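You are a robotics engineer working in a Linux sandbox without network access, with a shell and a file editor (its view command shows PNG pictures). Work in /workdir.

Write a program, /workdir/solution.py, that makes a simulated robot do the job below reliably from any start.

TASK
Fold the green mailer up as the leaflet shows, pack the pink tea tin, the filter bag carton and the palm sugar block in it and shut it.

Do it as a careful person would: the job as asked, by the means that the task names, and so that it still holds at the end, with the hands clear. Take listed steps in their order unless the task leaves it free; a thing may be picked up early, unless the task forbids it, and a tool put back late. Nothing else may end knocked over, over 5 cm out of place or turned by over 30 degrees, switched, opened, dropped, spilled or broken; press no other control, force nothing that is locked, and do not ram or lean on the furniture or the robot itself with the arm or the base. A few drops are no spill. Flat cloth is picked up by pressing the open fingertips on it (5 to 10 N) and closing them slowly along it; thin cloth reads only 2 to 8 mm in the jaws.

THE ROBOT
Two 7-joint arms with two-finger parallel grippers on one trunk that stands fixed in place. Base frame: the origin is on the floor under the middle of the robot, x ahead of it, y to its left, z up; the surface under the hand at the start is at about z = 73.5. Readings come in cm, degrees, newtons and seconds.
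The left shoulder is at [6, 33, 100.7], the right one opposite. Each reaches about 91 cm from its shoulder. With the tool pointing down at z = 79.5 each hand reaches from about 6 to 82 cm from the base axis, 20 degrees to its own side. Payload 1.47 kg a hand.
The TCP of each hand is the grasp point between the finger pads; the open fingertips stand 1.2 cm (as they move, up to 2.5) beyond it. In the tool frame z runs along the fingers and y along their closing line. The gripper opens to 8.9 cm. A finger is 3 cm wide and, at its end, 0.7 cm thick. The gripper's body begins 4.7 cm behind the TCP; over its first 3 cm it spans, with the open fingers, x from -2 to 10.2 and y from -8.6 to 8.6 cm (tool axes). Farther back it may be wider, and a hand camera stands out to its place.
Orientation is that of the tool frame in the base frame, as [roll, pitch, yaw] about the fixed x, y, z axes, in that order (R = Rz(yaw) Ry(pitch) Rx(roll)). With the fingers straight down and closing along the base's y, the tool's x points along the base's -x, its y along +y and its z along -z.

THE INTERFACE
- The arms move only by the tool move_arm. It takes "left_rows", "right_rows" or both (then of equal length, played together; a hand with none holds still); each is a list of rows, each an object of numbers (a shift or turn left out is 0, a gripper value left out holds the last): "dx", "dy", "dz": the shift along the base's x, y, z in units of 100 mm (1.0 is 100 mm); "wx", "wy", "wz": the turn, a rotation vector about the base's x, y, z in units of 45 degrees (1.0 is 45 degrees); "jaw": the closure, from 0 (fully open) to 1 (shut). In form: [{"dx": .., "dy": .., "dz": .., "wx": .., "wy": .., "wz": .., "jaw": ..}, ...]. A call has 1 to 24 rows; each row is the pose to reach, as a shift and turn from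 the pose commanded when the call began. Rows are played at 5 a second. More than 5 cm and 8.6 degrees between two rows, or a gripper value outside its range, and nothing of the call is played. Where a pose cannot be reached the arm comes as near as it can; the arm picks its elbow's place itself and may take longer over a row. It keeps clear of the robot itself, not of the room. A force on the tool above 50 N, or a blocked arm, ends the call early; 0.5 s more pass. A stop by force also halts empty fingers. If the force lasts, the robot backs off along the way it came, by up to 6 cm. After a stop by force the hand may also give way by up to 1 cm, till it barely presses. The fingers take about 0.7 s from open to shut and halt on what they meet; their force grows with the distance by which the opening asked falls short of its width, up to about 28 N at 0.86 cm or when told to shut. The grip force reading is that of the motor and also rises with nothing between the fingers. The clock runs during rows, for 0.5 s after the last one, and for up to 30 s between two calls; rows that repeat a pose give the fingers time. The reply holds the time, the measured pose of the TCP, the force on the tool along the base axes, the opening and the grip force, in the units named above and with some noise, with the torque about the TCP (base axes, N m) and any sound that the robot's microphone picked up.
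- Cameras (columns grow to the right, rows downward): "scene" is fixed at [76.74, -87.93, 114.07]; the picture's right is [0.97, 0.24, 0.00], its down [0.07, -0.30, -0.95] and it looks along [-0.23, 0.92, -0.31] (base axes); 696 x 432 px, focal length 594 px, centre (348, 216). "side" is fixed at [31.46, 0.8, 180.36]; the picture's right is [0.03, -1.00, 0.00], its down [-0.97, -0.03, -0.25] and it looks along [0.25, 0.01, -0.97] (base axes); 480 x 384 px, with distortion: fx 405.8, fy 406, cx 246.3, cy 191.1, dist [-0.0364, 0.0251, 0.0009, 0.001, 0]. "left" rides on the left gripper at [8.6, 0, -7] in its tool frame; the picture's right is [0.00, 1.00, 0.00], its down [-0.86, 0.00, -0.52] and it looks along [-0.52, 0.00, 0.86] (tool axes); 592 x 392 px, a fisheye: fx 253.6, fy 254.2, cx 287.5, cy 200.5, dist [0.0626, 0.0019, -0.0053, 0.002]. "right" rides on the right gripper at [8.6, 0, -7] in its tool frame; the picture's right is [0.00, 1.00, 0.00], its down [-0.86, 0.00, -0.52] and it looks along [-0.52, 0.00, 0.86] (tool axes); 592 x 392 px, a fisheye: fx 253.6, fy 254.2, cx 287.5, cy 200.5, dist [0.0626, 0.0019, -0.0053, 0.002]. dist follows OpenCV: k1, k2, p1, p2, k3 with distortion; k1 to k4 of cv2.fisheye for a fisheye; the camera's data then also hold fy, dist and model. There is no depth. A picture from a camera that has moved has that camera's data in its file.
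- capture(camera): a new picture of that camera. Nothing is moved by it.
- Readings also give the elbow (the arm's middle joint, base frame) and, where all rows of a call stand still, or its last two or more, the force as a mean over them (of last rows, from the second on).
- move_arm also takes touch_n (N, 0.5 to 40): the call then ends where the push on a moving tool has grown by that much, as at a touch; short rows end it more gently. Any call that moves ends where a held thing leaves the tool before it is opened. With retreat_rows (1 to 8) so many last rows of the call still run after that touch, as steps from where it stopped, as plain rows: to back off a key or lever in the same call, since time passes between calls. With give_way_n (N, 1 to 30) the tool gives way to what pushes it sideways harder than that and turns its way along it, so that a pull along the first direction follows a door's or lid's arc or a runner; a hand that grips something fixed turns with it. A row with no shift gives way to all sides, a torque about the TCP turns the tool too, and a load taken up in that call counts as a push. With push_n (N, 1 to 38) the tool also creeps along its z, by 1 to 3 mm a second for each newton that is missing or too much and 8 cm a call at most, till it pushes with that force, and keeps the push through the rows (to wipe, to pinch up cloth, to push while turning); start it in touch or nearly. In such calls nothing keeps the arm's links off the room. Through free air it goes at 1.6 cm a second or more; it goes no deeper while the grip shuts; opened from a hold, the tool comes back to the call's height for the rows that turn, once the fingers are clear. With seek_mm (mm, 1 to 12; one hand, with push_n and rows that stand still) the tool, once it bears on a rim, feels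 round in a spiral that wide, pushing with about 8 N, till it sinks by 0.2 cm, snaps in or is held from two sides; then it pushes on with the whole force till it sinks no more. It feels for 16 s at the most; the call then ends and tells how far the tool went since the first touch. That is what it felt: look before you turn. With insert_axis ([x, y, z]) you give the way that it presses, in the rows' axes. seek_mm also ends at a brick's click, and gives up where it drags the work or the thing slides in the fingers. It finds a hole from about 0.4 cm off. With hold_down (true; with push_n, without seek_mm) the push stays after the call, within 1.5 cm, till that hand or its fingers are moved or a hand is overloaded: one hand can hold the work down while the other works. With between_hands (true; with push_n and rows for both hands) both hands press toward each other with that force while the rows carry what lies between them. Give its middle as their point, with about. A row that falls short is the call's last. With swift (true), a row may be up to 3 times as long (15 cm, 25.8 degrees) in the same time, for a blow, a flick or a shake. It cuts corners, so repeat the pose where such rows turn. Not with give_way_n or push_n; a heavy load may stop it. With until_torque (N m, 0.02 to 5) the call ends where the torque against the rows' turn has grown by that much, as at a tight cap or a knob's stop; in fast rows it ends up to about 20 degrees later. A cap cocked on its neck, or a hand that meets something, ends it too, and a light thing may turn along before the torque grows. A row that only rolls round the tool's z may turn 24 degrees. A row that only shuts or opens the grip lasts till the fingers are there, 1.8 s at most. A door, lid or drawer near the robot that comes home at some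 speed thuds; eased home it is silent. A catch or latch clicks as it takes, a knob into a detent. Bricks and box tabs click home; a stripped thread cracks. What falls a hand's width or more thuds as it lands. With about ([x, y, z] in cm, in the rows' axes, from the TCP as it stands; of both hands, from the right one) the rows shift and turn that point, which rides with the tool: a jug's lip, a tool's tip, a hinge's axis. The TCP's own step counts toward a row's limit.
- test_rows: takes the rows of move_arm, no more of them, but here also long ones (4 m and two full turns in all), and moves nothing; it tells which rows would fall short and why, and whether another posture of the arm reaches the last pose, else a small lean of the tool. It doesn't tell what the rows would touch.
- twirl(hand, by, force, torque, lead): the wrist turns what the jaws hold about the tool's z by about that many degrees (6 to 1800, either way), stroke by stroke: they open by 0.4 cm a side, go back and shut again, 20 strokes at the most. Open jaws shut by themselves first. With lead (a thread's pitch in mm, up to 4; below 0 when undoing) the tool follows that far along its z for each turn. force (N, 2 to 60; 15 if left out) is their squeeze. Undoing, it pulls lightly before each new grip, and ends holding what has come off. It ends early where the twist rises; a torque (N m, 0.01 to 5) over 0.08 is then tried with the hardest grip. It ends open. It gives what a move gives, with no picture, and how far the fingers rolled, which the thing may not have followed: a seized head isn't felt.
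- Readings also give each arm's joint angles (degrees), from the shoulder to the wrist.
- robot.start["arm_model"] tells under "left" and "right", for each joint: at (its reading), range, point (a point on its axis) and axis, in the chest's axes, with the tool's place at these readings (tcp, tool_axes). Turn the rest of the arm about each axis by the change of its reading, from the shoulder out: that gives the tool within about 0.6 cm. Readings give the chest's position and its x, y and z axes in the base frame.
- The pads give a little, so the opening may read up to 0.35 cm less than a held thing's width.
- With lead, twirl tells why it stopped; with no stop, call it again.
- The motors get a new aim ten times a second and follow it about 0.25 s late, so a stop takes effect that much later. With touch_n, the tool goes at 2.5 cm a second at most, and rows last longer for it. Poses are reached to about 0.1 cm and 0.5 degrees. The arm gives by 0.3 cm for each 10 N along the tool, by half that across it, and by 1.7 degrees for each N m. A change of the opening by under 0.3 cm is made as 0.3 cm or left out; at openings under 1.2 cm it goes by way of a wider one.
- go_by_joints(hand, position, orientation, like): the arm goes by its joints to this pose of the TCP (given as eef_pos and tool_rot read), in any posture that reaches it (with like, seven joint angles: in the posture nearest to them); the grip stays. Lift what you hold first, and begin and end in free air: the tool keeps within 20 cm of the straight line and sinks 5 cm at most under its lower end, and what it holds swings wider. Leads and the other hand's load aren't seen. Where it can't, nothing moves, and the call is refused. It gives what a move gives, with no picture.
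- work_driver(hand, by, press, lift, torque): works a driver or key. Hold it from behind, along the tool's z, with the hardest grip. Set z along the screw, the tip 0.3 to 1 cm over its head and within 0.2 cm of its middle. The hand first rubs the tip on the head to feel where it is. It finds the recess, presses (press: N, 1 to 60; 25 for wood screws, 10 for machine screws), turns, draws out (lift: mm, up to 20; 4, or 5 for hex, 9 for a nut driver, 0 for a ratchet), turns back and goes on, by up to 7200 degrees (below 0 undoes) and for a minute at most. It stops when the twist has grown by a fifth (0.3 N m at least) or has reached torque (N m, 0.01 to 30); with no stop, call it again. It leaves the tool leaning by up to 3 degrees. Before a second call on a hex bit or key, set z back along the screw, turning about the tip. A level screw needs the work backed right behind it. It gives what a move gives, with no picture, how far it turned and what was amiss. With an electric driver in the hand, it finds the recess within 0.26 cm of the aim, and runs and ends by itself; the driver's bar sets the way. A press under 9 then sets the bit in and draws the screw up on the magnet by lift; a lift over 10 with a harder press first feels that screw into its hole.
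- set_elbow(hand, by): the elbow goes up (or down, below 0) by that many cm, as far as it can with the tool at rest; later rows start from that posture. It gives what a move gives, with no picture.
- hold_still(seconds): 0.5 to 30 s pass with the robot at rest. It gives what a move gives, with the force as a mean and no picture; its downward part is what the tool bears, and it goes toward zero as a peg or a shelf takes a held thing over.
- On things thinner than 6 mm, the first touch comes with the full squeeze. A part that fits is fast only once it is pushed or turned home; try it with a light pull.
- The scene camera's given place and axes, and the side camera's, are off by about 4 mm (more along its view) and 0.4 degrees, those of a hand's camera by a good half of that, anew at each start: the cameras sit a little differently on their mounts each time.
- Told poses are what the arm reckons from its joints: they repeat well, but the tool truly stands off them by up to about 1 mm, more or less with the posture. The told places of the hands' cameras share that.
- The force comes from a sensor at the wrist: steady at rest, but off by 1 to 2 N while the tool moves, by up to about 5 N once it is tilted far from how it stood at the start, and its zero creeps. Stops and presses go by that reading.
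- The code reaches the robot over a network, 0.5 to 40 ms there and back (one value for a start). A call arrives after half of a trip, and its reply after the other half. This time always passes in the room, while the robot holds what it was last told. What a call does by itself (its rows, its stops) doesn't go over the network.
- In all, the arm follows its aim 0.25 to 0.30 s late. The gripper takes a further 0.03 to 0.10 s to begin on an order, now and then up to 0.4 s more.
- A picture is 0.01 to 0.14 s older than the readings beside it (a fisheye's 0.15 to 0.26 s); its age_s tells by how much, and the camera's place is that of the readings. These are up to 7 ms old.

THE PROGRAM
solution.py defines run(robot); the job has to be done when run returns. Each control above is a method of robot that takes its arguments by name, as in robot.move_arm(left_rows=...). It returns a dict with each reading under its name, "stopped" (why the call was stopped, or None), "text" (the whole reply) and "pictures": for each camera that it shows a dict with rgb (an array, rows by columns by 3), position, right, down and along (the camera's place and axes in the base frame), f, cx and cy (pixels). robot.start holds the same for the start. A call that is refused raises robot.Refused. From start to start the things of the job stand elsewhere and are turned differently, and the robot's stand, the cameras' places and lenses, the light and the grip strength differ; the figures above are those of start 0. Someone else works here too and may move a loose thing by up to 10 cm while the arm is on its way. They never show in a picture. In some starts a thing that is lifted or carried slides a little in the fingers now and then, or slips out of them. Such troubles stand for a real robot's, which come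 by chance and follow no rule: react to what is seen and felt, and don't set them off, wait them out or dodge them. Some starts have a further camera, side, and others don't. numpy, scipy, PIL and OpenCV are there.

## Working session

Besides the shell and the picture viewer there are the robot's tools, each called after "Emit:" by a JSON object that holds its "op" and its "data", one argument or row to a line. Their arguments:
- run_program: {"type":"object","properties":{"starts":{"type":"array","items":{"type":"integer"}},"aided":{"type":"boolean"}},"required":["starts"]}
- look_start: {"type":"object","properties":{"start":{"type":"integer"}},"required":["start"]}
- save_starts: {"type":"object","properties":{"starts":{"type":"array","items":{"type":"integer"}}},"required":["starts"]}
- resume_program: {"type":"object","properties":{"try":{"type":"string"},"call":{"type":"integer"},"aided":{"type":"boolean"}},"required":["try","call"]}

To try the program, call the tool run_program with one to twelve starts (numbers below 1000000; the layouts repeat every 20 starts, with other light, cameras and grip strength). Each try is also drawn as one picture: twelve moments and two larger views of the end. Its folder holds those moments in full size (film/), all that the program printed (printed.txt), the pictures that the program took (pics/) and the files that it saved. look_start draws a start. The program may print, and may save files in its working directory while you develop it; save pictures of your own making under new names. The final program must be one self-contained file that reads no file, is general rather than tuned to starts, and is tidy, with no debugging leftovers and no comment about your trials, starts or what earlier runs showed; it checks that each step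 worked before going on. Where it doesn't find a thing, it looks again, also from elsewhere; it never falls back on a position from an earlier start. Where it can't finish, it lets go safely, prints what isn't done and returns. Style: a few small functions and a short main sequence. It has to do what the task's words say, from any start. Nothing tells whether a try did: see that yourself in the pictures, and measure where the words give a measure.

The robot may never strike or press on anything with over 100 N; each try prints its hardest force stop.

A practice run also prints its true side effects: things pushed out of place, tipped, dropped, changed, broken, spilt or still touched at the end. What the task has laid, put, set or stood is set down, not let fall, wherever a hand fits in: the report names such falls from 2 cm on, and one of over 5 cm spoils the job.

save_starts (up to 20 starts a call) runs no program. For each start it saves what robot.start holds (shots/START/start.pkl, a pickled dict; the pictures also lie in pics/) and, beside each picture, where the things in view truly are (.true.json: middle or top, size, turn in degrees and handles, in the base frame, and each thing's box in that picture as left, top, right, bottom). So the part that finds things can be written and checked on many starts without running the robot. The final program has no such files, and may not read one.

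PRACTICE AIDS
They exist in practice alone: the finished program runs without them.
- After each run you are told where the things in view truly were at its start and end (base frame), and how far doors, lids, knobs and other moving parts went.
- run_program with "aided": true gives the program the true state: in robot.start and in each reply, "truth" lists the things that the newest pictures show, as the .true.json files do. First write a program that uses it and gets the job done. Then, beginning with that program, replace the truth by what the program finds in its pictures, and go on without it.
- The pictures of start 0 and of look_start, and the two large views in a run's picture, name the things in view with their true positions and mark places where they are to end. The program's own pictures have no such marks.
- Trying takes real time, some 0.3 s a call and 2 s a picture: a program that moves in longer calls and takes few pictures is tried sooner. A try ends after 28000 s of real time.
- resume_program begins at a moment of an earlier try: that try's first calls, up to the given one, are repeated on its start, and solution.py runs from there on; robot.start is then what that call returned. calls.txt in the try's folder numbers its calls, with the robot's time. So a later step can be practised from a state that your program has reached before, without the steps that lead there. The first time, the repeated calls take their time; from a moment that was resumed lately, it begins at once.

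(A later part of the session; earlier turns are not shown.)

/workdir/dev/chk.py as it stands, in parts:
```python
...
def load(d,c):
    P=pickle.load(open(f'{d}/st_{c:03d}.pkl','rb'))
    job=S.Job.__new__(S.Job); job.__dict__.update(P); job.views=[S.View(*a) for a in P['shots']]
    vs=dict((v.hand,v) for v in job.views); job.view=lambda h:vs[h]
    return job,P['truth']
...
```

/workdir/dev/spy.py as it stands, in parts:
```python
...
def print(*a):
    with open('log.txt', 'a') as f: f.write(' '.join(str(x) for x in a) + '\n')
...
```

View /tmp/m.png

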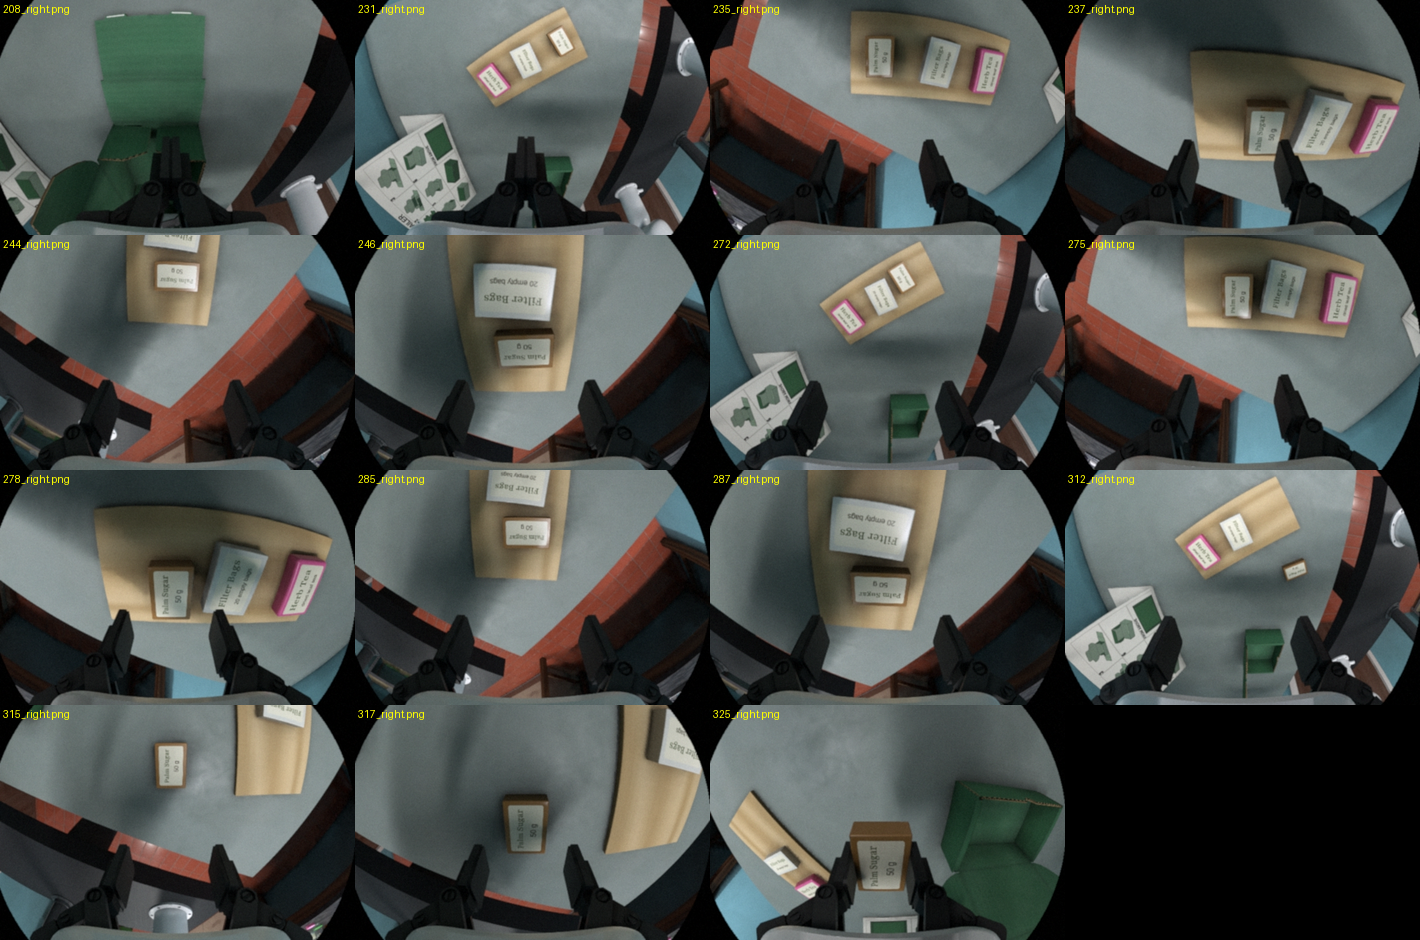

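Emit:
{"op": "run_program", "data": {
  "starts": [220,221,222,223,224,225,226,227,228,229]
}}

```text
start 220: the program ran to its end; ended at 654 s after 391 calls; force stops 0; side effects: none; picture: runs/123_start220/film.png
truly, at the start (base frame, cm): green mailer middle [50.1, 0.3, 73.6], turned 23.0 degrees; pink tea tin middle [73.7, -24.1, 75.4], turned 98.0 degrees; green mailer inside top [50.0, 0.7, 73.8], turned 23.0 degrees; filter bag carton middle [64.8, -24.8, 75.3], turned 89.0 degrees; palm sugar block middle [55.8, -25.4, 75.3], turned 97.0 degrees; green mailer back wall middle [46.6, 8.7, 73.6], turned to -0.0 degrees (shut 90.0, open 0.0); green mailer lid middle [43.1, 16.9, 73.6], turned to -0.0 degrees (shut 90.0, open 0.0); green mailer left lid wing middle [33.4, 12.8, 73.6], turned to 0.0 degrees (shut 90.0, open 0.0); green mailer left back ear middle [35.9, 4.0, 73.6], turned to 0.0 degrees (shut 90.0, open 0.0); green mailer right lid wing middle [52.8, 21.0, 73.6], turned to 0.0 degrees (shut 90.0, open 0.0); green mailer right back ear middle [57.3, 13.1, 73.6], turned to 0.0 degrees (shut 90.0, open 0.0); green mailer tuck flap middle [39.8, 24.7, 73.6], turned to -0.0 degrees (shut 90.0, open 0.0); green mailer left outer wall middle [38.6, -4.5, 73.6], turned to -0.0 degrees (shut 90.0, open 0.0); green mailer right outer wall middle [61.6, 5.2, 73.6], turned to -0.0 degrees (shut 90.0, open 0.0); green mailer left wall top middle [35.4, -5.9, 73.6], turned to -0.0 degrees (shut 90.0, open 0.0); green mailer right wall top middle [64.8, 6.6, 73.6], turned to 0.0 degrees (shut 90.0, open 0.0)
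truly, at the end (base frame, cm): green mailer middle [49.2, 15.2, 73.6], turned -88.0 degrees; pink tea tin middle [52.2, 14.2, 74.8], turned -90.0 degrees; green mailer inside top [49.6, 15.2, 73.8], turned -88.0 degrees; filter bag carton middle [47.1, 13.8, 74.7], turned -90.0 degrees; palm sugar block middle [49.6, 20.6, 74.7], turned -178.0 degrees; green mailer right wall top middle [49.5, 6.2, 79.9], turned to 93.1 degrees (shut 90.0, open 0.0); green mailer left wall top middle [48.9, 24.2, 79.9], turned to 91.3 degrees (shut 90.0, open 0.0); green mailer right lid wing middle [49.5, 7.0, 77.4], turned to 89.0 degrees (shut 90.0, open 0.0); green mailer left lid wing middle [49.0, 23.5, 77.4], turned to 89.0 degrees (shut 90.0, open 0.0); green mailer right front ear middle [46.2, 6.1, 76.7], turned to 89.5 degrees (shut 90.0, open 0.0); green mailer right outer wall middle [49.5, 5.9, 76.8], turned to 89.6 degrees (shut 90.0, open 0.0); green mailer right inner wall middle [49.5, 6.6, 76.8], turned to 86.2 degrees (shut 90.0, open 0.0); green mailer left outer wall middle [48.9, 24.6, 76.8], turned to 89.6 degrees (shut 90.0, open 0.0); green mailer left front ear middle [45.6, 24.1, 76.7], turned to 89.5 degrees (shut 90.0, open 0.0); green mailer left inner wall middle [48.9, 23.9, 76.8], turned to 88.0 degrees (shut 90.0, open 0.0); green mailer lid middle [49.2, 15.2, 79.7], turned to 90.9 degrees (shut 90.0, open 0.0)
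truly, parts that move: green mailer back wall turns from 90 (shut) to 0 (open) degrees: -0 at the start, -0 to 152.8 on the way, 91.2 at the end; green mailer lid turns from 90 (shut) to 0 (open) degrees: -0 at the start, -25.9 to 90.9 on the way, 90.9 at the end; green mailer left lid wing turns from 90 (shut) to 0 (open) degrees: 0 at the start, 0 to 152.7 on the way, 89 at the end; green mailer left back ear turns from 90 (shut) to 0 (open) degrees: 0 at the start, -47.1 to 155.2 on the way, 89.5 at the end; green mailer right lid wing turns from 90 (shut) to 0 (open) degrees: 0 at the start, -1.7 to 152.7 on the way, 89 at the end; green mailer right back ear turns from 90 (shut) to 0 (open) degrees: 0 at the start, -47.1 to 160.6 on the way, 89.5 at the end; green mailer tuck flap turns from 90 (shut) to 0 (open) degrees: -0 at the start, -0 to 121.5 on the way, 88.7 at the end; green mailer left outer wall turns from 90 (shut) to 0 (open) degrees: -0 at the start, -0.5 to 90.4 on the way, 89.6 at the end
The mailer is folded, packed and shut.

start 221: the program ran to its end; ended at 686 s after 403 calls; force stops 0; side effects: none; picture: runs/123_start221/film.png
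truly, at the start (base frame, cm): green mailer middle [43.9, 12.2, 73.6], turned -126.0 degrees; pink tea tin middle [61.8, -27.3, 75.4], turned 61.0 degrees; green mailer inside top [44.2, 12.0, 73.8], turned -126.0 degrees; filter bag carton middle [54.2, -22.4, 75.3], turned 52.0 degrees; palm sugar block middle [46.6, -17.6, 75.3], turned 60.0 degrees; green mailer back wall middle [51.2, 6.9, 73.6], turned to -0.0 degrees (shut 90.0, open 0.0); green mailer right outer wall middle [36.5, 2.1, 73.6], turned to -0.0 degrees (shut 90.0, open 0.0); green mailer right back ear middle [44.3, -2.4, 73.6], turned to 0.0 degrees (shut 90.0, open 0.0); green mailer front wall middle [36.6, 17.5, 73.6], turned to 0.0 degrees (shut 90.0, open 0.0); green mailer left outer wall middle [51.2, 22.4, 73.6], turned to -0.0 degrees (shut 90.0, open 0.0); green mailer left back ear middle [57.9, 16.4, 73.6], turned to 0.0 degrees (shut 90.0, open 0.0); green mailer right wall top middle [34.5, -0.7, 73.6], turned to 0.0 degrees (shut 90.0, open 0.0); green mailer lid middle [58.4, 1.7, 73.6], turned to -0.0 degrees (shut 90.0, open 0.0); green mailer right front ear middle [29.8, 8.1, 73.6], turned to -0.0 degrees (shut 90.0, open 0.0); green mailer left front ear middle [43.5, 26.9, 73.6], turned to -0.0 degrees (shut 90.0, open 0.0); green mailer left wall top middle [53.2, 25.2, 73.6], turned to 0.0 degrees (shut 90.0, open 0.0)
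truly, at the end (base frame, cm): green mailer middle [48.8, 17.9, 73.6], turned -92.0 degrees; pink tea tin middle [51.6, 16.8, 74.8], turned 89.0 degrees; green mailer inside top [49.2, 17.9, 73.8], turned -92.0 degrees; filter bag carton middle [46.5, 16.4, 74.7], turned 89.0 degrees; palm sugar block middle [49.5, 23.4, 74.7], turned 179.0 degrees; green mailer right wall top middle [48.4, 8.9, 80.0], turned to 86.3 degrees (shut 90.0, open 0.0); green mailer left wall top middle [49.1, 26.9, 79.9], turned to 91.5 degrees (shut 90.0, open 0.0); green mailer right lid wing middle [48.5, 9.7, 77.4], turned to 89.1 degrees (shut 90.0, open 0.0); green mailer left lid wing middle [49.1, 26.1, 77.4], turned to 90.0 degrees (shut 90.0, open 0.0); green mailer right outer wall middle [48.4, 8.6, 76.8], turned to 89.6 degrees (shut 90.0, open 0.0); green mailer left outer wall middle [49.1, 27.3, 76.8], turned to 89.6 degrees (shut 90.0, open 0.0); green mailer left front ear middle [45.8, 27.0, 76.7], turned to 89.5 degrees (shut 90.0, open 0.0); green mailer right inner wall middle [48.5, 9.3, 76.9], turned to 93.1 degrees (shut 90.0, open 0.0); green mailer left inner wall middle [49.1, 26.5, 76.8], turned to 87.8 degrees (shut 90.0, open 0.0); green mailer lid middle [48.8, 17.9, 79.7], turned to 90.9 degrees (shut 90.0, open 0.0); green mailer left back ear middle [52.3, 26.8, 76.6], turned to 89.5 degrees (shut 90.0, open 0.0)
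truly, parts that move: green mailer back wall turns from 90 (shut) to 0 (open) degrees: -0 at the start, -0 to 154.2 on the way, 91.2 at the end; green mailer right outer wall turns from 90 (shut) to 0 (open) degrees: -0 at the start, -0 to 90.4 on the way, 89.6 at the end; green mailer right back ear turns from 90 (shut) to 0 (open) degrees: 0 at the start, -52 to 159.7 on the way, 89.5 at the end; green mailer front wall turns from 90 (shut) to 0 (open) degrees: 0 at the start, 0 to 152.4 on the way, 89.2 at the end; green mailer left outer wall turns from 90 (shut) to 0 (open) degrees: -0 at the start, -0 to 90.4 on the way, 89.6 at the end; green mailer left back ear turns from 90 (shut) to 0 (open) degrees: 0 at the start, -52 to 155.2 on the way, 89.5 at the end; green mailer right wall top turns from 90 (shut) to 0 (open) degrees: 0 at the start, 0 to 97.9 on the way, 86.3 at the end; green mailer lid turns from 90 (shut) to 0 (open) degrees: -0 at the start, -24.5 to 90.9 on the way, 90.9 at the end
The mailer is folded, packed and shut.

start 222: the program ran to its end; ended at 718 s after 413 calls; force stops 0; side effects: none; picture: runs/123_start222/film.png
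truly, at the start (base frame, cm): green mailer middle [48.7, 16.5, 73.6], turned -83.0 degrees; pink tea tin middle [64.9, -24.9, 75.4], turned 68.0 degrees; green mailer inside top [49.1, 16.6, 73.8], turned -83.0 degrees; filter bag carton middle [56.8, -20.9, 75.3], turned 59.0 degrees; palm sugar block middle [48.8, -16.9, 75.3], turned 67.0 degrees; green mailer front wall middle [39.7, 15.4, 73.6], turned to 0.0 degrees (shut 90.0, open 0.0); green mailer right front ear middle [41.3, 3.9, 73.6], turned to -0.0 degrees (shut 90.0, open 0.0); order board middle [56.8, -20.9, 73.9], turned 64.0 degrees; green mailer right outer wall middle [50.2, 4.1, 73.6], turned to -0.0 degrees (shut 90.0, open 0.0); green mailer left front ear middle [38.4, 27.0, 73.6], turned to -0.0 degrees (shut 90.0, open 0.0); green mailer right wall top middle [50.7, 0.7, 73.6], turned to 0.0 degrees (shut 90.0, open 0.0); green mailer right inner wall middle [51.1, -2.7, 73.6], turned to 0.0 degrees (shut 90.0, open 0.0); green mailer left outer wall middle [47.2, 28.9, 73.6], turned to -0.0 degrees (shut 90.0, open 0.0); green mailer back wall middle [57.7, 17.6, 73.6], turned to -0.0 degrees (shut 90.0, open 0.0); green mailer right back ear middle [59.0, 6.1, 73.6], turned to 0.0 degrees (shut 90.0, open 0.0); green mailer left wall top middle [46.7, 32.4, 73.6], turned to 0.0 degrees (shut 90.0, open 0.0)
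truly, at the end (base frame, cm): green mailer middle [48.2, 18.9, 73.6], turned -92.0 degrees; pink tea tin middle [51.1, 17.9, 74.8], turned 90.0 degrees; green mailer inside top [48.6, 18.9, 73.8], turned -92.0 degrees; filter bag carton middle [46.0, 17.7, 74.7], turned 89.0 degrees; palm sugar block middle [49.1, 24.1, 74.7], turned 177.0 degrees; green mailer right wall top middle [47.9, 9.9, 79.9], turned to 92.6 degrees (shut 90.0, open 0.0); green mailer left wall top middle [48.4, 28.0, 79.9], turned to 92.1 degrees (shut 90.0, open 0.0); green mailer right lid wing middle [48.0, 10.7, 77.4], turned to 89.7 degrees (shut 90.0, open 0.0); green mailer left lid wing middle [48.4, 27.2, 77.4], turned to 89.5 degrees (shut 90.0, open 0.0); green mailer right outer wall middle [47.9, 9.6, 76.8], turned to 89.6 degrees (shut 90.0, open 0.0); green mailer right inner wall middle [48.0, 10.3, 76.8], turned to 86.8 degrees (shut 90.0, open 0.0); green mailer left front ear middle [45.1, 28.0, 76.7], turned to 89.5 degrees (shut 90.0, open 0.0); green mailer left outer wall middle [48.4, 28.3, 76.8], turned to 89.6 degrees (shut 90.0, open 0.0); green mailer left inner wall middle [48.4, 27.6, 76.8], turned to 87.2 degrees (shut 90.0, open 0.0); green mailer lid middle [48.2, 18.9, 79.8], turned to 90.5 degrees (shut 90.0, open 0.0); green mailer right back ear middle [51.1, 9.8, 76.6], turned to 89.5 degrees (shut 90.0, open 0.0)
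truly, parts that move: green mailer front wall turns from 90 (shut) to 0 (open) degrees: 0 at the start, 0 to 152.9 on the way, 89.2 at the end; green mailer right front ear turns from 90 (shut) to 0 (open) degrees: -0 at the start, -51.3 to 151.4 on the way, 89.5 at the end; green mailer right outer wall turns from 90 (shut) to 0 (open) degrees: -0 at the start, -0 to 90.4 on the way, 89.6 at the end; green mailer left front ear turns from 90 (shut) to 0 (open) degrees: -0 at the start, -51.3 to 150 on the way, 89.5 at the end; green mailer right wall top turns from 90 (shut) to 0 (open) degrees: 0 at the start, 0 to 98 on the way, 92.6 at the end; green mailer right inner wall turns from 90 (shut) to 0 (open) degrees: 0 at the start, 0 to 109.9 on the way, 86.8 at the end; green mailer left outer wall turns from 90 (shut) to 0 (open) degrees: -0 at the start, -0.4 to 90.4 on the way, 89.6 at the end; green mailer back wall turns from 90 (shut) to 0 (open) degrees: -0 at the start, -0 to 152.9 on the way, 91.2 at the end
The mailer is folded, packed and shut.

start 223: the program ran to its end; ended at 775 s after 468 calls; force stops 0; side effects: none; picture: runs/123_start223/film.png
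truly, at the start (base frame, cm): green mailer middle [40.2, 10.9, 73.6], turned -47.0 degrees; pink tea tin middle [54.0, -26.8, 75.4], turned -98.0 degrees; green mailer inside top [40.5, 11.2, 73.8], turned -47.0 degrees; filter bag carton middle [62.8, -28.6, 75.3], turned -107.0 degrees; palm sugar block middle [71.6, -30.4, 75.3], turned -99.0 degrees; green mailer right back ear middle [54.7, 8.6, 73.6], turned to 0.0 degrees (shut 90.0, open 0.0); green mailer back wall middle [46.8, 17.1, 73.6], turned to -0.0 degrees (shut 90.0, open 0.0); green mailer right outer wall middle [48.8, 1.8, 73.6], turned to -0.0 degrees (shut 90.0, open 0.0); green mailer right wall top middle [51.2, -0.7, 73.6], turned to 0.0 degrees (shut 90.0, open 0.0); green mailer right lid wing middle [60.5, 15.6, 73.6], turned to 0.0 degrees (shut 90.0, open 0.0); order board middle [62.8, -28.6, 73.9], turned -102.0 degrees; green mailer lid middle [53.2, 23.2, 73.6], turned to -0.0 degrees (shut 90.0, open 0.0); green mailer right inner wall middle [53.5, -3.2, 73.6], turned to 0.0 degrees (shut 90.0, open 0.0); green mailer right front ear middle [41.7, -3.7, 73.6], turned to -0.0 degrees (shut 90.0, open 0.0); green mailer front wall middle [33.6, 4.7, 73.6], turned to 0.0 degrees (shut 90.0, open 0.0); green mailer left back ear middle [38.7, 25.5, 73.6], turned to 0.0 degrees (shut 90.0, open 0.0)
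truly, at the end (base frame, cm): green mailer middle [48.9, 15.1, 73.6], turned -90.0 degrees; pink tea tin middle [51.8, 14.0, 74.8], turned 90.0 degrees; filter bag carton middle [46.6, 13.8, 74.7], turned 89.0 degrees; palm sugar block middle [49.1, 20.4, 74.7], turned -2.0 degrees; green mailer right wall top middle [48.8, 6.0, 79.9], turned to 91.0 degrees (shut 90.0, open 0.0); green mailer left wall top middle [48.9, 24.1, 79.9], turned to 92.1 degrees (shut 90.0, open 0.0); green mailer right lid wing middle [48.8, 6.8, 77.5], turned to 89.3 degrees (shut 90.0, open 0.0); green mailer left lid wing middle [48.9, 23.3, 77.5], turned to 89.5 degrees (shut 90.0, open 0.0); green mailer left outer wall middle [48.9, 24.4, 76.8], turned to 89.6 degrees (shut 90.0, open 0.0); green mailer left front ear middle [45.6, 24.1, 76.7], turned to 89.5 degrees (shut 90.0, open 0.0); green mailer right front ear middle [45.5, 6.1, 76.7], turned to 89.5 degrees (shut 90.0, open 0.0); green mailer right outer wall middle [48.8, 5.7, 76.8], turned to 89.6 degrees (shut 90.0, open 0.0); green mailer left inner wall middle [48.9, 23.7, 76.8], turned to 87.3 degrees (shut 90.0, open 0.0); green mailer right inner wall middle [48.8, 6.4, 76.8], turned to 88.4 degrees (shut 90.0, open 0.0); green mailer lid middle [48.9, 15.1, 79.8], turned to 90.3 degrees (shut 90.0, open 0.0); green mailer left back ear middle [52.1, 24.1, 76.6], turned to 89.5 degrees (shut 90.0, open 0.0)
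truly, parts that move: green mailer right back ear turns from 90 (shut) to 0 (open) degrees: 0 at the start, -52.1 to 161.2 on the way, 89.5 at the end; green mailer back wall turns from 90 (shut) to 0 (open) degrees: -0 at the start, -0 to 154.2 on the way, 91.1 at the end; green mailer right outer wall turns from 90 (shut) to 0 (open) degrees: -0 at the start, -0 to 90.4 on the way, 89.6 at the end; green mailer right wall top turns from 90 (shut) to 0 (open) degrees: 0 at the start, 0 to 98.4 on the way, 91 at the end; green mailer right lid wing turns from 90 (shut) to 0 (open) degrees: 0 at the start, -1.8 to 153.2 on the way, 89.3 at the end; green mailer lid turns from 90 (shut) to 0 (open) degrees: -0 at the start, -26.3 to 90.3 on the way, 90.3 at the end; green mailer right inner wall turns from 90 (shut) to 0 (open) degrees: 0 at the start, 0 to 109.1 on the way, 88.4 at the end; green mailer right front ear turns from 90 (shut) to 0 (open) degrees: -0 at the start, -53.6 to 149.7 on the way, 89.5 at the end
pack: the palm sugar block lay too close to something
pack: the palm sugar block has slipped from the fingers
The mailer is folded, packed and shut.

start 224: the program ran to its end; ended at 856 s after 498 calls; force stops 0; side effects: none; picture: runs/123_start224/film.png
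truly, at the start (base frame, cm): green mailer middle [42.5, 24.2, 73.6], turned -121.0 degrees; pink tea tin middle [34.9, -12.1, 75.4], turned -83.0 degrees; green mailer inside top [42.8, 24.0, 73.8], turned -121.0 degrees; filter bag carton middle [43.9, -11.7, 75.3], turned -92.0 degrees; palm sugar block middle [52.9, -11.3, 75.3], turned -84.0 degrees; green mailer left back ear middle [56.1, 29.6, 73.6], turned to 0.0 degrees (shut 90.0, open 0.0); green mailer left wall top middle [50.7, 37.9, 73.6], turned to 0.0 degrees (shut 90.0, open 0.0); green mailer left outer wall middle [48.9, 35.0, 73.6], turned to -0.0 degrees (shut 90.0, open 0.0); green mailer left inner wall middle [52.5, 40.9, 73.6], turned to 0.0 degrees (shut 90.0, open 0.0); green mailer left lid wing middle [63.3, 24.0, 73.6], turned to 0.0 degrees (shut 90.0, open 0.0); order board middle [43.9, -11.7, 73.9], turned -87.0 degrees; green mailer back wall middle [50.2, 19.6, 73.6], turned to -0.0 degrees (shut 90.0, open 0.0); green mailer left front ear middle [40.8, 38.8, 73.6], turned to -0.0 degrees (shut 90.0, open 0.0); green mailer lid middle [57.9, 15.0, 73.6], turned to -0.0 degrees (shut 90.0, open 0.0); green mailer front wall middle [34.8, 28.9, 73.6], turned to 0.0 degrees (shut 90.0, open 0.0); green mailer tuck flap middle [65.2, 10.6, 73.6], turned to -0.0 degrees (shut 90.0, open 0.0)
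truly, at the end (base frame, cm): green mailer middle [48.4, 16.9, 73.6], turned -90.0 degrees; pink tea tin middle [51.4, 16.0, 74.8], turned 91.0 degrees; green mailer inside top [48.8, 16.9, 73.8], turned -90.0 degrees; filter bag carton middle [46.2, 15.4, 74.7], turned 91.0 degrees; palm sugar block middle [48.6, 22.2, 74.7], turned -180.0 degrees; green mailer right wall top middle [48.4, 7.9, 79.9], turned to 90.6 degrees (shut 90.0, open 0.0); green mailer left wall top middle [48.4, 25.9, 79.9], turned to 92.6 degrees (shut 90.0, open 0.0); green mailer right lid wing middle [48.5, 8.7, 77.5], turned to 89.4 degrees (shut 90.0, open 0.0); green mailer left lid wing middle [48.5, 25.1, 77.5], turned to 91.0 degrees (shut 90.0, open 0.0); green mailer right outer wall middle [48.4, 7.6, 76.8], turned to 89.6 degrees (shut 90.0, open 0.0); green mailer right front ear middle [45.1, 7.9, 76.7], turned to 89.5 degrees (shut 90.0, open 0.0); green mailer right inner wall middle [48.4, 8.3, 76.8], turned to 88.8 degrees (shut 90.0, open 0.0); green mailer left outer wall middle [48.4, 26.3, 76.8], turned to 89.6 degrees (shut 90.0, open 0.0); green mailer left front ear middle [45.1, 25.9, 76.7], turned to 89.5 degrees (shut 90.0, open 0.0); green mailer left inner wall middle [48.4, 25.5, 76.8], turned to 86.8 degrees (shut 90.0, open 0.0); green mailer lid middle [48.5, 16.9, 79.8], turned to 90.4 degrees (shut 90.0, open 0.0)
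truly, parts that move: green mailer left back ear turns from 90 (shut) to 0 (open) degrees: 0 at the start, -53 to 156.5 on the way, 89.5 at the end; green mailer left wall top turns from 90 (shut) to 0 (open) degrees: 0 at the start, -0.6 to 98.2 on the way, 92.6 at the end; green mailer left outer wall turns from 90 (shut) to 0 (open) degrees: -0 at the start, -0.7 to 90.4 on the way, 89.6 at the end; green mailer left inner wall turns from 90 (shut) to 0 (open) degrees: 0 at the start, 0 to 109.7 on the way, 86.8 at the end; green mailer left lid wing turns from 90 (shut) to 0 (open) degrees: 0 at the start, 0 to 156 on the way, 91 at the end; green mailer back wall turns from 90 (shut) to 0 (open) degrees: -0 at the start, -0 to 154.5 on the way, 90.9 at the end; green mailer left front ear turns from 90 (shut) to 0 (open) degrees: -0 at the start, -53.5 to 149 on the way, 89.5 at the end; green mailer lid turns from 90 (shut) to 0 (open) degrees: -0 at the start, -26.5 to 90.4 on the way, 90.4 at the end
raise_back: the back panel is not folded
pack: something is in the way of the filter bag carton
The mailer is folded, packed and shut.

start 225: the program ran to its end; ended at 700 s after 410 calls; force stops 0; side effects: none; picture: runs/123_start225/film.png
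truly, at the start (base frame, cm): green mailer middle [47.3, 8.8, 73.6], turned -111.0 degrees; pink tea tin middle [69.1, -17.5, 75.4], turned 171.0 degrees; green mailer inside top [47.7, 8.6, 73.8], turned -111.0 degrees; filter bag carton middle [67.2, -26.2, 75.3], turned 162.0 degrees; palm sugar block middle [65.2, -35.0, 75.3], turned 170.0 degrees; green mailer front wall middle [38.9, 12.0, 73.6], turned to 0.0 degrees (shut 90.0, open 0.0); green mailer left outer wall middle [51.8, 20.5, 73.6], turned to -0.0 degrees (shut 90.0, open 0.0); green mailer back wall middle [55.8, 5.6, 73.6], turned to -0.0 degrees (shut 90.0, open 0.0); green mailer left front ear middle [43.1, 22.8, 73.6], turned to -0.0 degrees (shut 90.0, open 0.0); green mailer left wall top middle [53.0, 23.7, 73.6], turned to 0.0 degrees (shut 90.0, open 0.0); green mailer left back ear middle [59.8, 16.5, 73.6], turned to 0.0 degrees (shut 90.0, open 0.0); green mailer left inner wall middle [54.2, 26.9, 73.6], turned to 0.0 degrees (shut 90.0, open 0.0); green mailer right outer wall middle [42.8, -2.9, 73.6], turned to -0.0 degrees (shut 90.0, open 0.0); green mailer right front ear middle [34.8, 1.1, 73.6], turned to -0.0 degrees (shut 90.0, open 0.0); green mailer right back ear middle [51.5, -5.2, 73.6], turned to 0.0 degrees (shut 90.0, open 0.0); green mailer lid middle [64.1, 2.4, 73.6], turned to -0.0 degrees (shut 90.0, open 0.0)
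truly, at the end (base frame, cm): green mailer middle [47.9, 16.5, 73.6], turned -90.0 degrees; pink tea tin middle [50.8, 15.7, 74.8], turned -88.0 degrees; green mailer inside top [48.3, 16.5, 73.8], turned -90.0 degrees; filter bag carton middle [45.5, 15.1, 74.7], turned -90.0 degrees; palm sugar block middle [48.4, 22.0, 74.7], turned 0.0 degrees; green mailer right wall top middle [47.9, 7.5, 79.9], turned to 91.5 degrees (shut 90.0, open 0.0); green mailer left wall top middle [47.9, 25.6, 79.9], turned to 92.3 degrees (shut 90.0, open 0.0); green mailer right lid wing middle [47.9, 8.3, 77.4], turned to 89.0 degrees (shut 90.0, open 0.0); green mailer left lid wing middle [48.0, 24.8, 77.4], turned to 89.5 degrees (shut 90.0, open 0.0); green mailer left outer wall middle [47.9, 25.9, 76.8], turned to 89.6 degrees (shut 90.0, open 0.0); green mailer left front ear middle [44.6, 25.6, 76.7], turned to 89.5 degrees (shut 90.0, open 0.0); green mailer right outer wall middle [47.9, 7.2, 76.8], turned to 89.6 degrees (shut 90.0, open 0.0); green mailer right front ear middle [44.5, 7.5, 76.7], turned to 89.5 degrees (shut 90.0, open 0.0); green mailer right inner wall middle [47.9, 7.9, 76.8], turned to 87.8 degrees (shut 90.0, open 0.0); green mailer left inner wall middle [47.9, 25.2, 76.8], turned to 87.0 degrees (shut 90.0, open 0.0); green mailer lid middle [47.9, 16.5, 79.7], turned to 90.9 degrees (shut 90.0, open 0.0)
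truly, parts that move: green mailer front wall turns from 90 (shut) to 0 (open) degrees: 0 at the start, 0 to 153.3 on the way, 89.3 at the end; green mailer left outer wall turns from 90 (shut) to 0 (open) degrees: -0 at the start, -0 to 90.4 on the way, 89.6 at the end; green mailer back wall turns from 90 (shut) to 0 (open) degrees: -0 at the start, -0 to 154.2 on the way, 91.1 at the end; green mailer left front ear turns from 90 (shut) to 0 (open) degrees: -0 at the start, -52.8 to 150.4 on the way, 89.5 at the end; green mailer left wall top turns from 90 (shut) to 0 (open) degrees: 0 at the start, -0.6 to 99.3 on the way, 92.3 at the end; green mailer left back ear turns from 90 (shut) to 0 (open) degrees: 0 at the start, -51.9 to 155.2 on the way, 89.5 at the end; green mailer left inner wall turns from 90 (shut) to 0 (open) degrees: 0 at the start, 0 to 110.2 on the way, 87 at the end; green mailer right outer wall turns from 90 (shut) to 0 (open) degrees: -0 at the start, -0 to 90.4 on the way, 89.6 at the end
pack: the robot refused a call: it found no way there; nothing moved
The mailer is folded, packed and shut.

start 226: the program ran to its end; ended at 719 s after 423 calls; force stops 0; side effects: none; picture: runs/123_start226/film.png
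truly, at the start (base frame, cm): green mailer middle [64.3, 13.6, 73.6], turned 10.0 degrees; pink tea tin middle [67.3, -7.5, 75.4], turned 124.0 degrees; green mailer inside top [64.2, 14.0, 73.8], turned 10.0 degrees; filter bag carton middle [59.5, -12.0, 75.3], turned 115.0 degrees; palm sugar block middle [51.7, -16.5, 75.3], turned 123.0 degrees; green mailer left inner wall middle [45.2, 10.2, 73.6], turned to 0.0 degrees (shut 90.0, open 0.0); green mailer left wall top middle [48.6, 10.8, 73.6], turned to 0.0 degrees (shut 90.0, open 0.0); green mailer left back ear middle [51.3, 20.4, 73.6], turned to 0.0 degrees (shut 90.0, open 0.0); green mailer left outer wall middle [52.0, 11.4, 73.6], turned to -0.0 degrees (shut 90.0, open 0.0); green mailer left lid wing middle [50.8, 29.5, 73.6], turned to 0.0 degrees (shut 90.0, open 0.0); green mailer left front ear middle [54.5, 2.8, 73.6], turned to -0.0 degrees (shut 90.0, open 0.0); order board middle [59.5, -12.0, 73.9], turned 120.0 degrees; green mailer back wall middle [62.7, 22.6, 73.6], turned to -0.0 degrees (shut 90.0, open 0.0); green mailer lid middle [61.1, 31.3, 73.6], turned to -0.0 degrees (shut 90.0, open 0.0); green mailer front wall middle [65.9, 4.8, 73.6], turned to 0.0 degrees (shut 90.0, open 0.0); green mailer tuck flap middle [59.6, 39.7, 73.6], turned to -0.0 degrees (shut 90.0, open 0.0)
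truly, at the end (base frame, cm): green mailer middle [51.4, 14.6, 73.6], turned -87.0 degrees; pink tea tin middle [54.5, 13.6, 74.8], turned -89.0 degrees; green mailer inside top [51.8, 14.6, 73.8], turned -87.0 degrees; filter bag carton middle [49.3, 12.9, 74.7], turned -86.0 degrees; palm sugar block middle [51.4, 19.6, 74.7], turned -178.0 degrees; green mailer right wall top middle [51.9, 5.6, 80.0], turned to 90.0 degrees (shut 90.0, open 0.0); green mailer left wall top middle [51.0, 23.6, 79.9], turned to 92.0 degrees (shut 90.0, open 0.0); green mailer right lid wing middle [51.9, 6.3, 77.5], turned to 89.1 degrees (shut 90.0, open 0.0); green mailer left lid wing middle [51.0, 22.8, 77.5], turned to 89.7 degrees (shut 90.0, open 0.0); green mailer right outer wall middle [51.9, 5.2, 76.8], turned to 89.6 degrees (shut 90.0, open 0.0); green mailer right front ear middle [48.6, 5.4, 76.7], turned to 89.5 degrees (shut 90.0, open 0.0); green mailer right inner wall middle [51.8, 5.9, 76.9], turned to 89.3 degrees (shut 90.0, open 0.0); green mailer left outer wall middle [50.9, 23.9, 76.8], turned to 89.6 degrees (shut 90.0, open 0.0); green mailer left front ear middle [47.7, 23.4, 76.7], turned to 89.5 degrees (shut 90.0, open 0.0); green mailer left inner wall middle [51.0, 23.2, 76.8], turned to 87.4 degrees (shut 90.0, open 0.0); green mailer lid middle [51.5, 14.6, 79.8], turned to 90.6 degrees (shut 90.0, open 0.0)
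truly, parts that move: green mailer left inner wall turns from 90 (shut) to 0 (open) degrees: 0 at the start, 0 to 109.2 on the way, 87.4 at the end; green mailer left wall top turns from 90 (shut) to 0 (open) degrees: 0 at the start, -0.5 to 98 on the way, 92 at the end; green mailer left back ear turns from 90 (shut) to 0 (open) degrees: 0 at the start, -44.1 to 154.7 on the way, 89.5 at the end; green mailer left outer wall turns from 90 (shut) to 0 (open) degrees: -0 at the start, -0.6 to 90.4 on the way, 89.6 at the end; green mailer left lid wing turns from 90 (shut) to 0 (open) degrees: 0 at the start, 0 to 154 on the way, 89.7 at the end; green mailer left front ear turns from 90 (shut) to 0 (open) degrees: -0 at the start, -52.2 to 149.2 on the way, 89.5 at the end; green mailer back wall turns from 90 (shut) to 0 (open) degrees: -0 at the start, -0.1 to 152 on the way, 90.9 at the end; green mailer lid turns from 90 (shut) to 0 (open) degrees: -0 at the start, -26.1 to 90.6 on the way, 90.6 at the end
The mailer is folded, packed and shut.

start 227: the program ran to its end; ended at 726 s after 428 calls; force stops 0; side effects: none; picture: runs/123_start227/film.png
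truly, at the start (base frame, cm): green mailer middle [44.1, 19.6, 73.6], turned -127.0 degrees; pink tea tin middle [43.1, -18.3, 75.4], turned -80.0 degrees; green mailer inside top [44.4, 19.4, 73.8], turned -127.0 degrees; filter bag carton middle [52.1, -17.4, 75.3], turned -89.0 degrees; palm sugar block middle [61.0, -16.5, 75.3], turned -81.0 degrees; order board middle [52.1, -17.4, 73.9], turned -84.0 degrees; green mailer back wall middle [51.3, 14.1, 73.6], turned to -0.0 degrees (shut 90.0, open 0.0); green mailer right outer wall middle [36.5, 9.7, 73.6], turned to -0.0 degrees (shut 90.0, open 0.0); green mailer front wall middle [36.9, 25.1, 73.6], turned to 0.0 degrees (shut 90.0, open 0.0); green mailer right back ear middle [44.1, 5.0, 73.6], turned to 0.0 degrees (shut 90.0, open 0.0); green mailer right front ear middle [29.9, 15.8, 73.6], turned to -0.0 degrees (shut 90.0, open 0.0); green mailer right wall top middle [34.4, 6.9, 73.6], turned to 0.0 degrees (shut 90.0, open 0.0); green mailer left outer wall middle [51.7, 29.5, 73.6], turned to -0.0 degrees (shut 90.0, open 0.0); green mailer left back ear middle [58.2, 23.4, 73.6], turned to 0.0 degrees (shut 90.0, open 0.0); green mailer right inner wall middle [32.3, 4.2, 73.6], turned to 0.0 degrees (shut 90.0, open 0.0); green mailer left front ear middle [44.1, 34.3, 73.6], turned to -0.0 degrees (shut 90.0, open 0.0)
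truly, at the end (base frame, cm): green mailer middle [49.1, 18.3, 73.6], turned -91.0 degrees; pink tea tin middle [51.9, 16.8, 74.8], turned 88.0 degrees; green mailer inside top [49.5, 18.2, 73.8], turned -91.0 degrees; filter bag carton middle [46.8, 16.7, 74.7], turned 89.0 degrees; palm sugar block middle [49.4, 23.6, 74.7], turned 0.0 degrees; green mailer right wall top middle [48.9, 9.2, 80.0], turned to 87.7 degrees (shut 90.0, open 0.0); green mailer left wall top middle [49.2, 27.3, 79.9], turned to 92.9 degrees (shut 90.0, open 0.0); green mailer right lid wing middle [49.0, 10.0, 77.4], turned to 89.0 degrees (shut 90.0, open 0.0); green mailer left lid wing middle [49.3, 26.5, 77.4], turned to 89.0 degrees (shut 90.0, open 0.0); green mailer right outer wall middle [48.9, 8.9, 76.8], turned to 89.6 degrees (shut 90.0, open 0.0); green mailer right inner wall middle [48.9, 9.6, 76.9], turned to 91.7 degrees (shut 90.0, open 0.0); green mailer left outer wall middle [49.2, 27.6, 76.8], turned to 89.6 degrees (shut 90.0, open 0.0); green mailer left front ear middle [45.9, 27.3, 76.7], turned to 89.5 degrees (shut 90.0, open 0.0); green mailer left inner wall middle [49.2, 26.9, 76.8], turned to 86.4 degrees (shut 90.0, open 0.0); green mailer lid middle [49.1, 18.3, 79.7], turned to 91.0 degrees (shut 90.0, open 0.0); green mailer right back ear middle [52.1, 9.2, 76.6], turned to 89.5 degrees (shut 90.0, open 0.0)
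truly, parts that move: green mailer back wall turns from 90 (shut) to 0 (open) degrees: -0 at the start, -0 to 154.2 on the way, 91.1 at the end; green mailer right outer wall turns from 90 (shut) to 0 (open) degrees: -0 at the start, -0 to 90.4 on the way, 89.6 at the end; green mailer front wall turns from 90 (shut) to 0 (open) degrees: 0 at the start, 0 to 152.9 on the way, 89.3 at the end; green mailer right back ear turns from 90 (shut) to 0 (open) degrees: 0 at the start, -52 to 160.1 on the way, 89.5 at the end; green mailer right front ear turns from 90 (shut) to 0 (open) degrees: -0 at the start, -51.3 to 150.8 on the way, 89.5 at the end; green mailer right wall top turns from 90 (shut) to 0 (open) degrees: 0 at the start, 0 to 98 on the way, 87.7 at the end; green mailer left outer wall turns from 90 (shut) to 0 (open) degrees: -0 at the start, -0 to 90.4 on the way, 89.6 at the end; green mailer left back ear turns from 90 (shut) to 0 (open) degrees: 0 at the start, -52 to 156.6 on the way, 89.5 at the end
The mailer is folded, packed and shut.

start 228: the program ran to its end; ended at 637 s after 385 calls; force stops 0; side effects: none; picture: runs/123_start228/film.png
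truly, at the start (base frame, cm): green mailer middle [57.3, 7.3, 73.6], turned 7.0 degrees; pink tea tin middle [66.8, -26.2, 75.4], turned 89.0 degrees; green mailer inside top [57.3, 7.7, 73.8], turned 7.0 degrees; filter bag carton middle [57.8, -25.4, 75.3], turned 80.0 degrees; palm sugar block middle [48.8, -24.6, 75.3], turned 88.0 degrees; green mailer back wall middle [56.3, 16.3, 73.6], turned to -0.0 degrees (shut 90.0, open 0.0); green mailer left back ear middle [44.8, 14.8, 73.6], turned to 0.0 degrees (shut 90.0, open 0.0); green mailer left outer wall middle [44.9, 5.9, 73.6], turned to -0.0 degrees (shut 90.0, open 0.0); green mailer lid middle [55.2, 25.1, 73.6], turned to -0.0 degrees (shut 90.0, open 0.0); green mailer left lid wing middle [44.8, 24.0, 73.6], turned to 0.0 degrees (shut 90.0, open 0.0); order board middle [57.8, -25.4, 73.9], turned 85.0 degrees; green mailer left wall top middle [41.5, 5.5, 73.6], turned to 0.0 degrees (shut 90.0, open 0.0); green mailer right back ear middle [67.8, 17.5, 73.6], turned to 0.0 degrees (shut 90.0, open 0.0); green mailer front wall middle [58.4, -1.6, 73.6], turned to 0.0 degrees (shut 90.0, open 0.0); green mailer left inner wall middle [38.0, 5.1, 73.6], turned to 0.0 degrees (shut 90.0, open 0.0); green mailer left front ear middle [46.8, -2.9, 73.6], turned to -0.0 degrees (shut 90.0, open 0.0)
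truly, at the end (base frame, cm): green mailer middle [48.9, 15.3, 73.6], turned -91.0 degrees; pink tea tin middle [51.8, 14.5, 74.8], turned -89.0 degrees; filter bag carton middle [46.7, 13.9, 74.7], turned -90.0 degrees; palm sugar block middle [49.3, 20.7, 74.7], turned -180.0 degrees; green mailer right wall top middle [48.8, 6.2, 80.0], turned to 90.4 degrees (shut 90.0, open 0.0); green mailer left wall top middle [49.0, 24.3, 79.9], turned to 92.2 degrees (shut 90.0, open 0.0); green mailer right lid wing middle [48.8, 7.0, 77.4], turned to 89.0 degrees (shut 90.0, open 0.0); green mailer left lid wing middle [49.0, 23.5, 77.4], turned to 89.0 degrees (shut 90.0, open 0.0); green mailer right front ear middle [45.4, 6.3, 76.7], turned to 89.5 degrees (shut 90.0, open 0.0); green mailer right outer wall middle [48.8, 5.9, 76.8], turned to 89.6 degrees (shut 90.0, open 0.0); green mailer right inner wall middle [48.8, 6.6, 76.8], turned to 89.0 degrees (shut 90.0, open 0.0); green mailer left outer wall middle [49.0, 24.6, 76.8], turned to 89.6 degrees (shut 90.0, open 0.0); green mailer left front ear middle [45.6, 24.3, 76.7], turned to 89.5 degrees (shut 90.0, open 0.0); green mailer left inner wall middle [49.0, 23.9, 76.8], turned to 87.1 degrees (shut 90.0, open 0.0); green mailer lid middle [48.9, 15.3, 79.7], turned to 91.1 degrees (shut 90.0, open 0.0); green mailer left back ear middle [52.2, 24.2, 76.6], turned to 89.5 degrees (shut 90.0, open 0.0)
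truly, parts that move: green mailer back wall turns from 90 (shut) to 0 (open) degrees: -0 at the start, -0 to 151.8 on the way, 91.1 at the end; green mailer left back ear turns from 90 (shut) to 0 (open) degrees: 0 at the start, -43.1 to 154.5 on the way, 89.5 at the end; green mailer left outer wall turns from 90 (shut) to 0 (open) degrees: -0 at the start, -0.1 to 90.4 on the way, 89.6 at the end; green mailer lid turns from 90 (shut) to 0 (open) degrees: -0 at the start, -24.9 to 91.1 on the way, 91.1 at the end; green mailer left lid wing turns from 90 (shut) to 0 (open) degrees: 0 at the start, 0 to 149.7 on the way, 89 at the end; green mailer left wall top turns from 90 (shut) to 0 (open) degrees: 0 at the start, -0.5 to 97.9 on the way, 92.2 at the end; green mailer right back ear turns from 90 (shut) to 0 (open) degrees: 0 at the start, -43.1 to 159.8 on the way, 89.5 at the end; green mailer front wall turns from 90 (shut) to 0 (open) degrees: 0 at the start, 0 to 154.2 on the way, 89.3 at the end
The mailer is folded, packed and shut.

start 229: the program ran to its end; ended at 707 s after 410 calls; force stops 0; side effects: none; picture: runs/123_start229/film.png
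truly, at the start (base frame, cm): green mailer middle [58.9, 20.8, 73.6], turned -62.0 degrees; pink tea tin middle [66.2, -11.4, 75.4], turned -179.0 degrees; green mailer inside top [59.2, 21.0, 73.8], turned -62.0 degrees; filter bag carton middle [65.8, -20.3, 75.3], turned 172.0 degrees; palm sugar block middle [65.4, -29.3, 75.3], turned -180.0 degrees; green mailer front wall middle [50.9, 16.5, 73.6], turned to 0.0 degrees (shut 90.0, open 0.0); green mailer left front ear middle [45.5, 26.7, 73.6], turned to -0.0 degrees (shut 90.0, open 0.0); green mailer right front ear middle [56.6, 6.3, 73.6], turned to -0.0 degrees (shut 90.0, open 0.0); green mailer left outer wall middle [52.9, 31.8, 73.6], turned to -0.0 degrees (shut 90.0, open 0.0); green mailer left wall top middle [51.3, 34.8, 73.6], turned to 0.0 degrees (shut 90.0, open 0.0); green mailer right outer wall middle [64.8, 9.8, 73.6], turned to -0.0 degrees (shut 90.0, open 0.0); green mailer left inner wall middle [49.6, 37.8, 73.6], turned to 0.0 degrees (shut 90.0, open 0.0); green mailer right wall top middle [66.5, 6.7, 73.6], turned to 0.0 degrees (shut 90.0, open 0.0); green mailer back wall middle [66.8, 25.1, 73.6], turned to -0.0 degrees (shut 90.0, open 0.0); green mailer right inner wall middle [68.1, 3.7, 73.6], turned to 0.0 degrees (shut 90.0, open 0.0); green mailer left back ear middle [61.2, 35.2, 73.6], turned to 0.0 degrees (shut 90.0, open 0.0)
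truly, at the end (base frame, cm): green mailer middle [51.1, 14.6, 73.6], turned -90.0 degrees; pink tea tin middle [54.1, 13.6, 74.8], turned -91.0 degrees; green mailer inside top [51.5, 14.6, 73.8], turned -90.0 degrees; filter bag carton middle [49.0, 13.4, 74.7], turned -89.0 degrees; palm sugar block middle [51.7, 20.1, 74.7], turned 1.0 degrees; green mailer right wall top middle [51.0, 5.6, 80.0], turned to 88.3 degrees (shut 90.0, open 0.0); green mailer left wall top middle [51.2, 23.6, 79.9], turned to 92.9 degrees (shut 90.0, open 0.0); green mailer right lid wing middle [51.1, 6.4, 77.5], turned to 89.8 degrees (shut 90.0, open 0.0); green mailer left lid wing middle [51.2, 22.8, 77.5], turned to 90.2 degrees (shut 90.0, open 0.0); green mailer right outer wall middle [51.0, 5.2, 76.8], turned to 89.6 degrees (shut 90.0, open 0.0); green mailer right front ear middle [47.7, 5.6, 76.7], turned to 89.5 degrees (shut 90.0, open 0.0); green mailer right inner wall middle [51.0, 6.0, 76.9], turned to 91.1 degrees (shut 90.0, open 0.0); green mailer left outer wall middle [51.2, 24.0, 76.8], turned to 89.6 degrees (shut 90.0, open 0.0); green mailer left front ear middle [47.9, 23.6, 76.7], turned to 89.5 degrees (shut 90.0, open 0.0); green mailer left inner wall middle [51.2, 23.2, 76.8], turned to 86.4 degrees (shut 90.0, open 0.0); green mailer lid middle [51.2, 14.6, 79.8], turned to 90.4 degrees (shut 90.0, open 0.0)
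truly, parts that move: green mailer front wall turns from 90 (shut) to 0 (open) degrees: 0 at the start, 0 to 152.8 on the way, 89.4 at the end; green mailer left front ear turns from 90 (shut) to 0 (open) degrees: -0 at the start, -51 to 148.3 on the way, 89.5 at the end; green mailer right front ear turns from 90 (shut) to 0 (open) degrees: -0 at the start, -51 to 150 on the way, 89.5 at the end; green mailer left outer wall turns from 90 (shut) to 0 (open) degrees: -0 at the start, -0.5 to 90.4 on the way, 89.6 at the end; green mailer left wall top turns from 90 (shut) to 0 (open) degrees: 0 at the start, -0.6 to 98 on the way, 92.9 at the end; green mailer right outer wall turns from 90 (shut) to 0 (open) degrees: -0 at the start, -0 to 90.4 on the way, 89.6 at the end; green mailer left inner wall turns from 90 (shut) to 0 (open) degrees: 0 at the start, 0 to 109.6 on the way, 86.4 at the end; green mailer right wall top turns from 90 (shut) to 0 (open) degrees: 0 at the start, 0 to 98.2 on the way, 88.3 at the end
The mailer is folded, packed and shut.
```

```bash
cd /workdir; cat > dev/seq.py <<'E'
import json,glob,sys
d,a,b=sys.argv[1],int(sys.argv[2]),int(sys.argv[3]); o=[]
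for f in sorted(glob.glob(f'/workdir/runs/{d}/pics/*.json')):
    p=json.load(open(f)); n=f.split('/')[-1][:-5]
    if a<=int(n[:3])<=b: o.append(f"{n[:5]}:{p['position'][0]:.0f},{p['position'][1]:.0f},{p['position'][2]:.0f}")
print(' '.join(o))
E
python3 dev/seq.py 123_start224 80 470; echo; python3 dev/seq.py 123_start225 200 340; grep -i refus runs/123_start225/calls.txt
```

```text
081_l:49,27,78 082_r:48,-11,88 091_l:49,27,105 092_r:49,-10,107 096_l:46,50,110 097_r:25,11,111 100_l:47,56,97 101_r:23,13,87 104_l:47,56,97 119_l:48,54,83 120_r:23,13,78 130_l:50,43,121 131_r:50,-29,120 134_l:46,50,111 135_r:25,11,110 138_l:47,56,97 139_r:23,13,87 142_l:47,56,97 154_l:49,54,83 155_r:23,14,78 164_l:49,39,105 165_r:23,13,106 169_l:50,43,121 170_r:50,-29,120 173_l:57,6,92 174_r:50,-29,120 183_l:44,50,111 184_r:41,6,110 186_l:44,50,111 187_r:41,7,88 190_l:44,50,111 191_r:43,7,82 204_l:54,54,91 205_r:43,7,82 224_l:41,40,111 225_r:44,-3,111 227_l:42,39,87 228_r:44,-3,111 230_l:43,39,82 231_r:44,-3,111 242_l:43,39,82 243_r:47,0,90 261_l:50,43,121 262_r:50,-29,121 266_l:42,18,92 267_r:50,-29,121 274_l:46,44,111 275_r:42,13,111 279_r:44,-17,111 282_r:53,-15,96 284_r:54,-19,88 291_l:46,45,102 292_r:37,-3,95 295_l:46,45,102 296_r:40,20,91 303_l:46,45,102 304_r:42,13,110 312_l:46,45,102 313_r:42,13,110 320_l:46,45,102 321_r:42,13,110 325_l:46,43,110 326_r:42,13,111 329_r:44,-17,111 333_r:39,-12,96 335_r:43,-11,88 342_l:46,45,102 343_r:37,-3,94 345_l:46,45,102 346_r:40,16,90 354_l:46,45,102 355_r:42,13,109 362_l:46,45,102 363_r:43,13,110 367_l:46,43,110 368_r:42,13,111 371_r:44,-17,111 375_r:40,-12,98 377_r:36,-12,88 383_l:46,45,102 384_r:38,-3,94 386_l:46,45,102 387_r:38,15,90 402_l:50,43,120 403_r:50,-29,120 406_l:46,44,110 407_r:42,13,110 410_r:44,-17,110 412_r:51,-32,110 416_r:51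,-25,95 418_r:50,-21,87 424_l:46,45,102 425_r:38,-3,94 427_l:46,45,102 428_r:38,15,90 435_l:46,45,102 436_r:42,13,109 440_l:46,44,110 441_r:42,13,110 445_l:46,45,102 446_r:42,13,109 453_l:46,45,102 454_r:43,13,110 457_l:46,45,102 458_r:43,13,110 460_l:46,45,102 461_r:42,13,110 465_l:41,33,110 466_r:52,-6,111 468_l:41,33,87 469_r:52,-6,111

206_l:42,32,82 207_r:45,-6,90 230_l:50,43,120 231_r:50,-29,121 234_l:46,43,110 235_r:42,13,111 239_r:67,-32,111 242_r:69,-36,98 244_r:73,-37,89 251_l:46,45,102 252_r:36,-3,95 255_l:46,45,102 256_r:39,20,91 263_l:46,45,102 264_r:42,14,110 272_l:46,45,102 273_r:42,13,110 277_l:46,43,110 278_r:42,13,111 281_r:67,-32,111 284_r:71,-14,96 286_r:72,-10,88 294_l:46,45,102 295_r:36,-3,94 297_l:46,44,102 298_r:39,16,90 305_l:46,45,102 306_r:42,14,109 314_l:46,45,102 315_r:42,13,110 319_l:46,43,110 320_r:42,13,111 323_r:67,-32,111 327_r:69,-23,98 329_r:71,-19,88 336_l:46,44,102 337_r:37,-3,94 339_l:46,44,102 340_r:37,15,90
```

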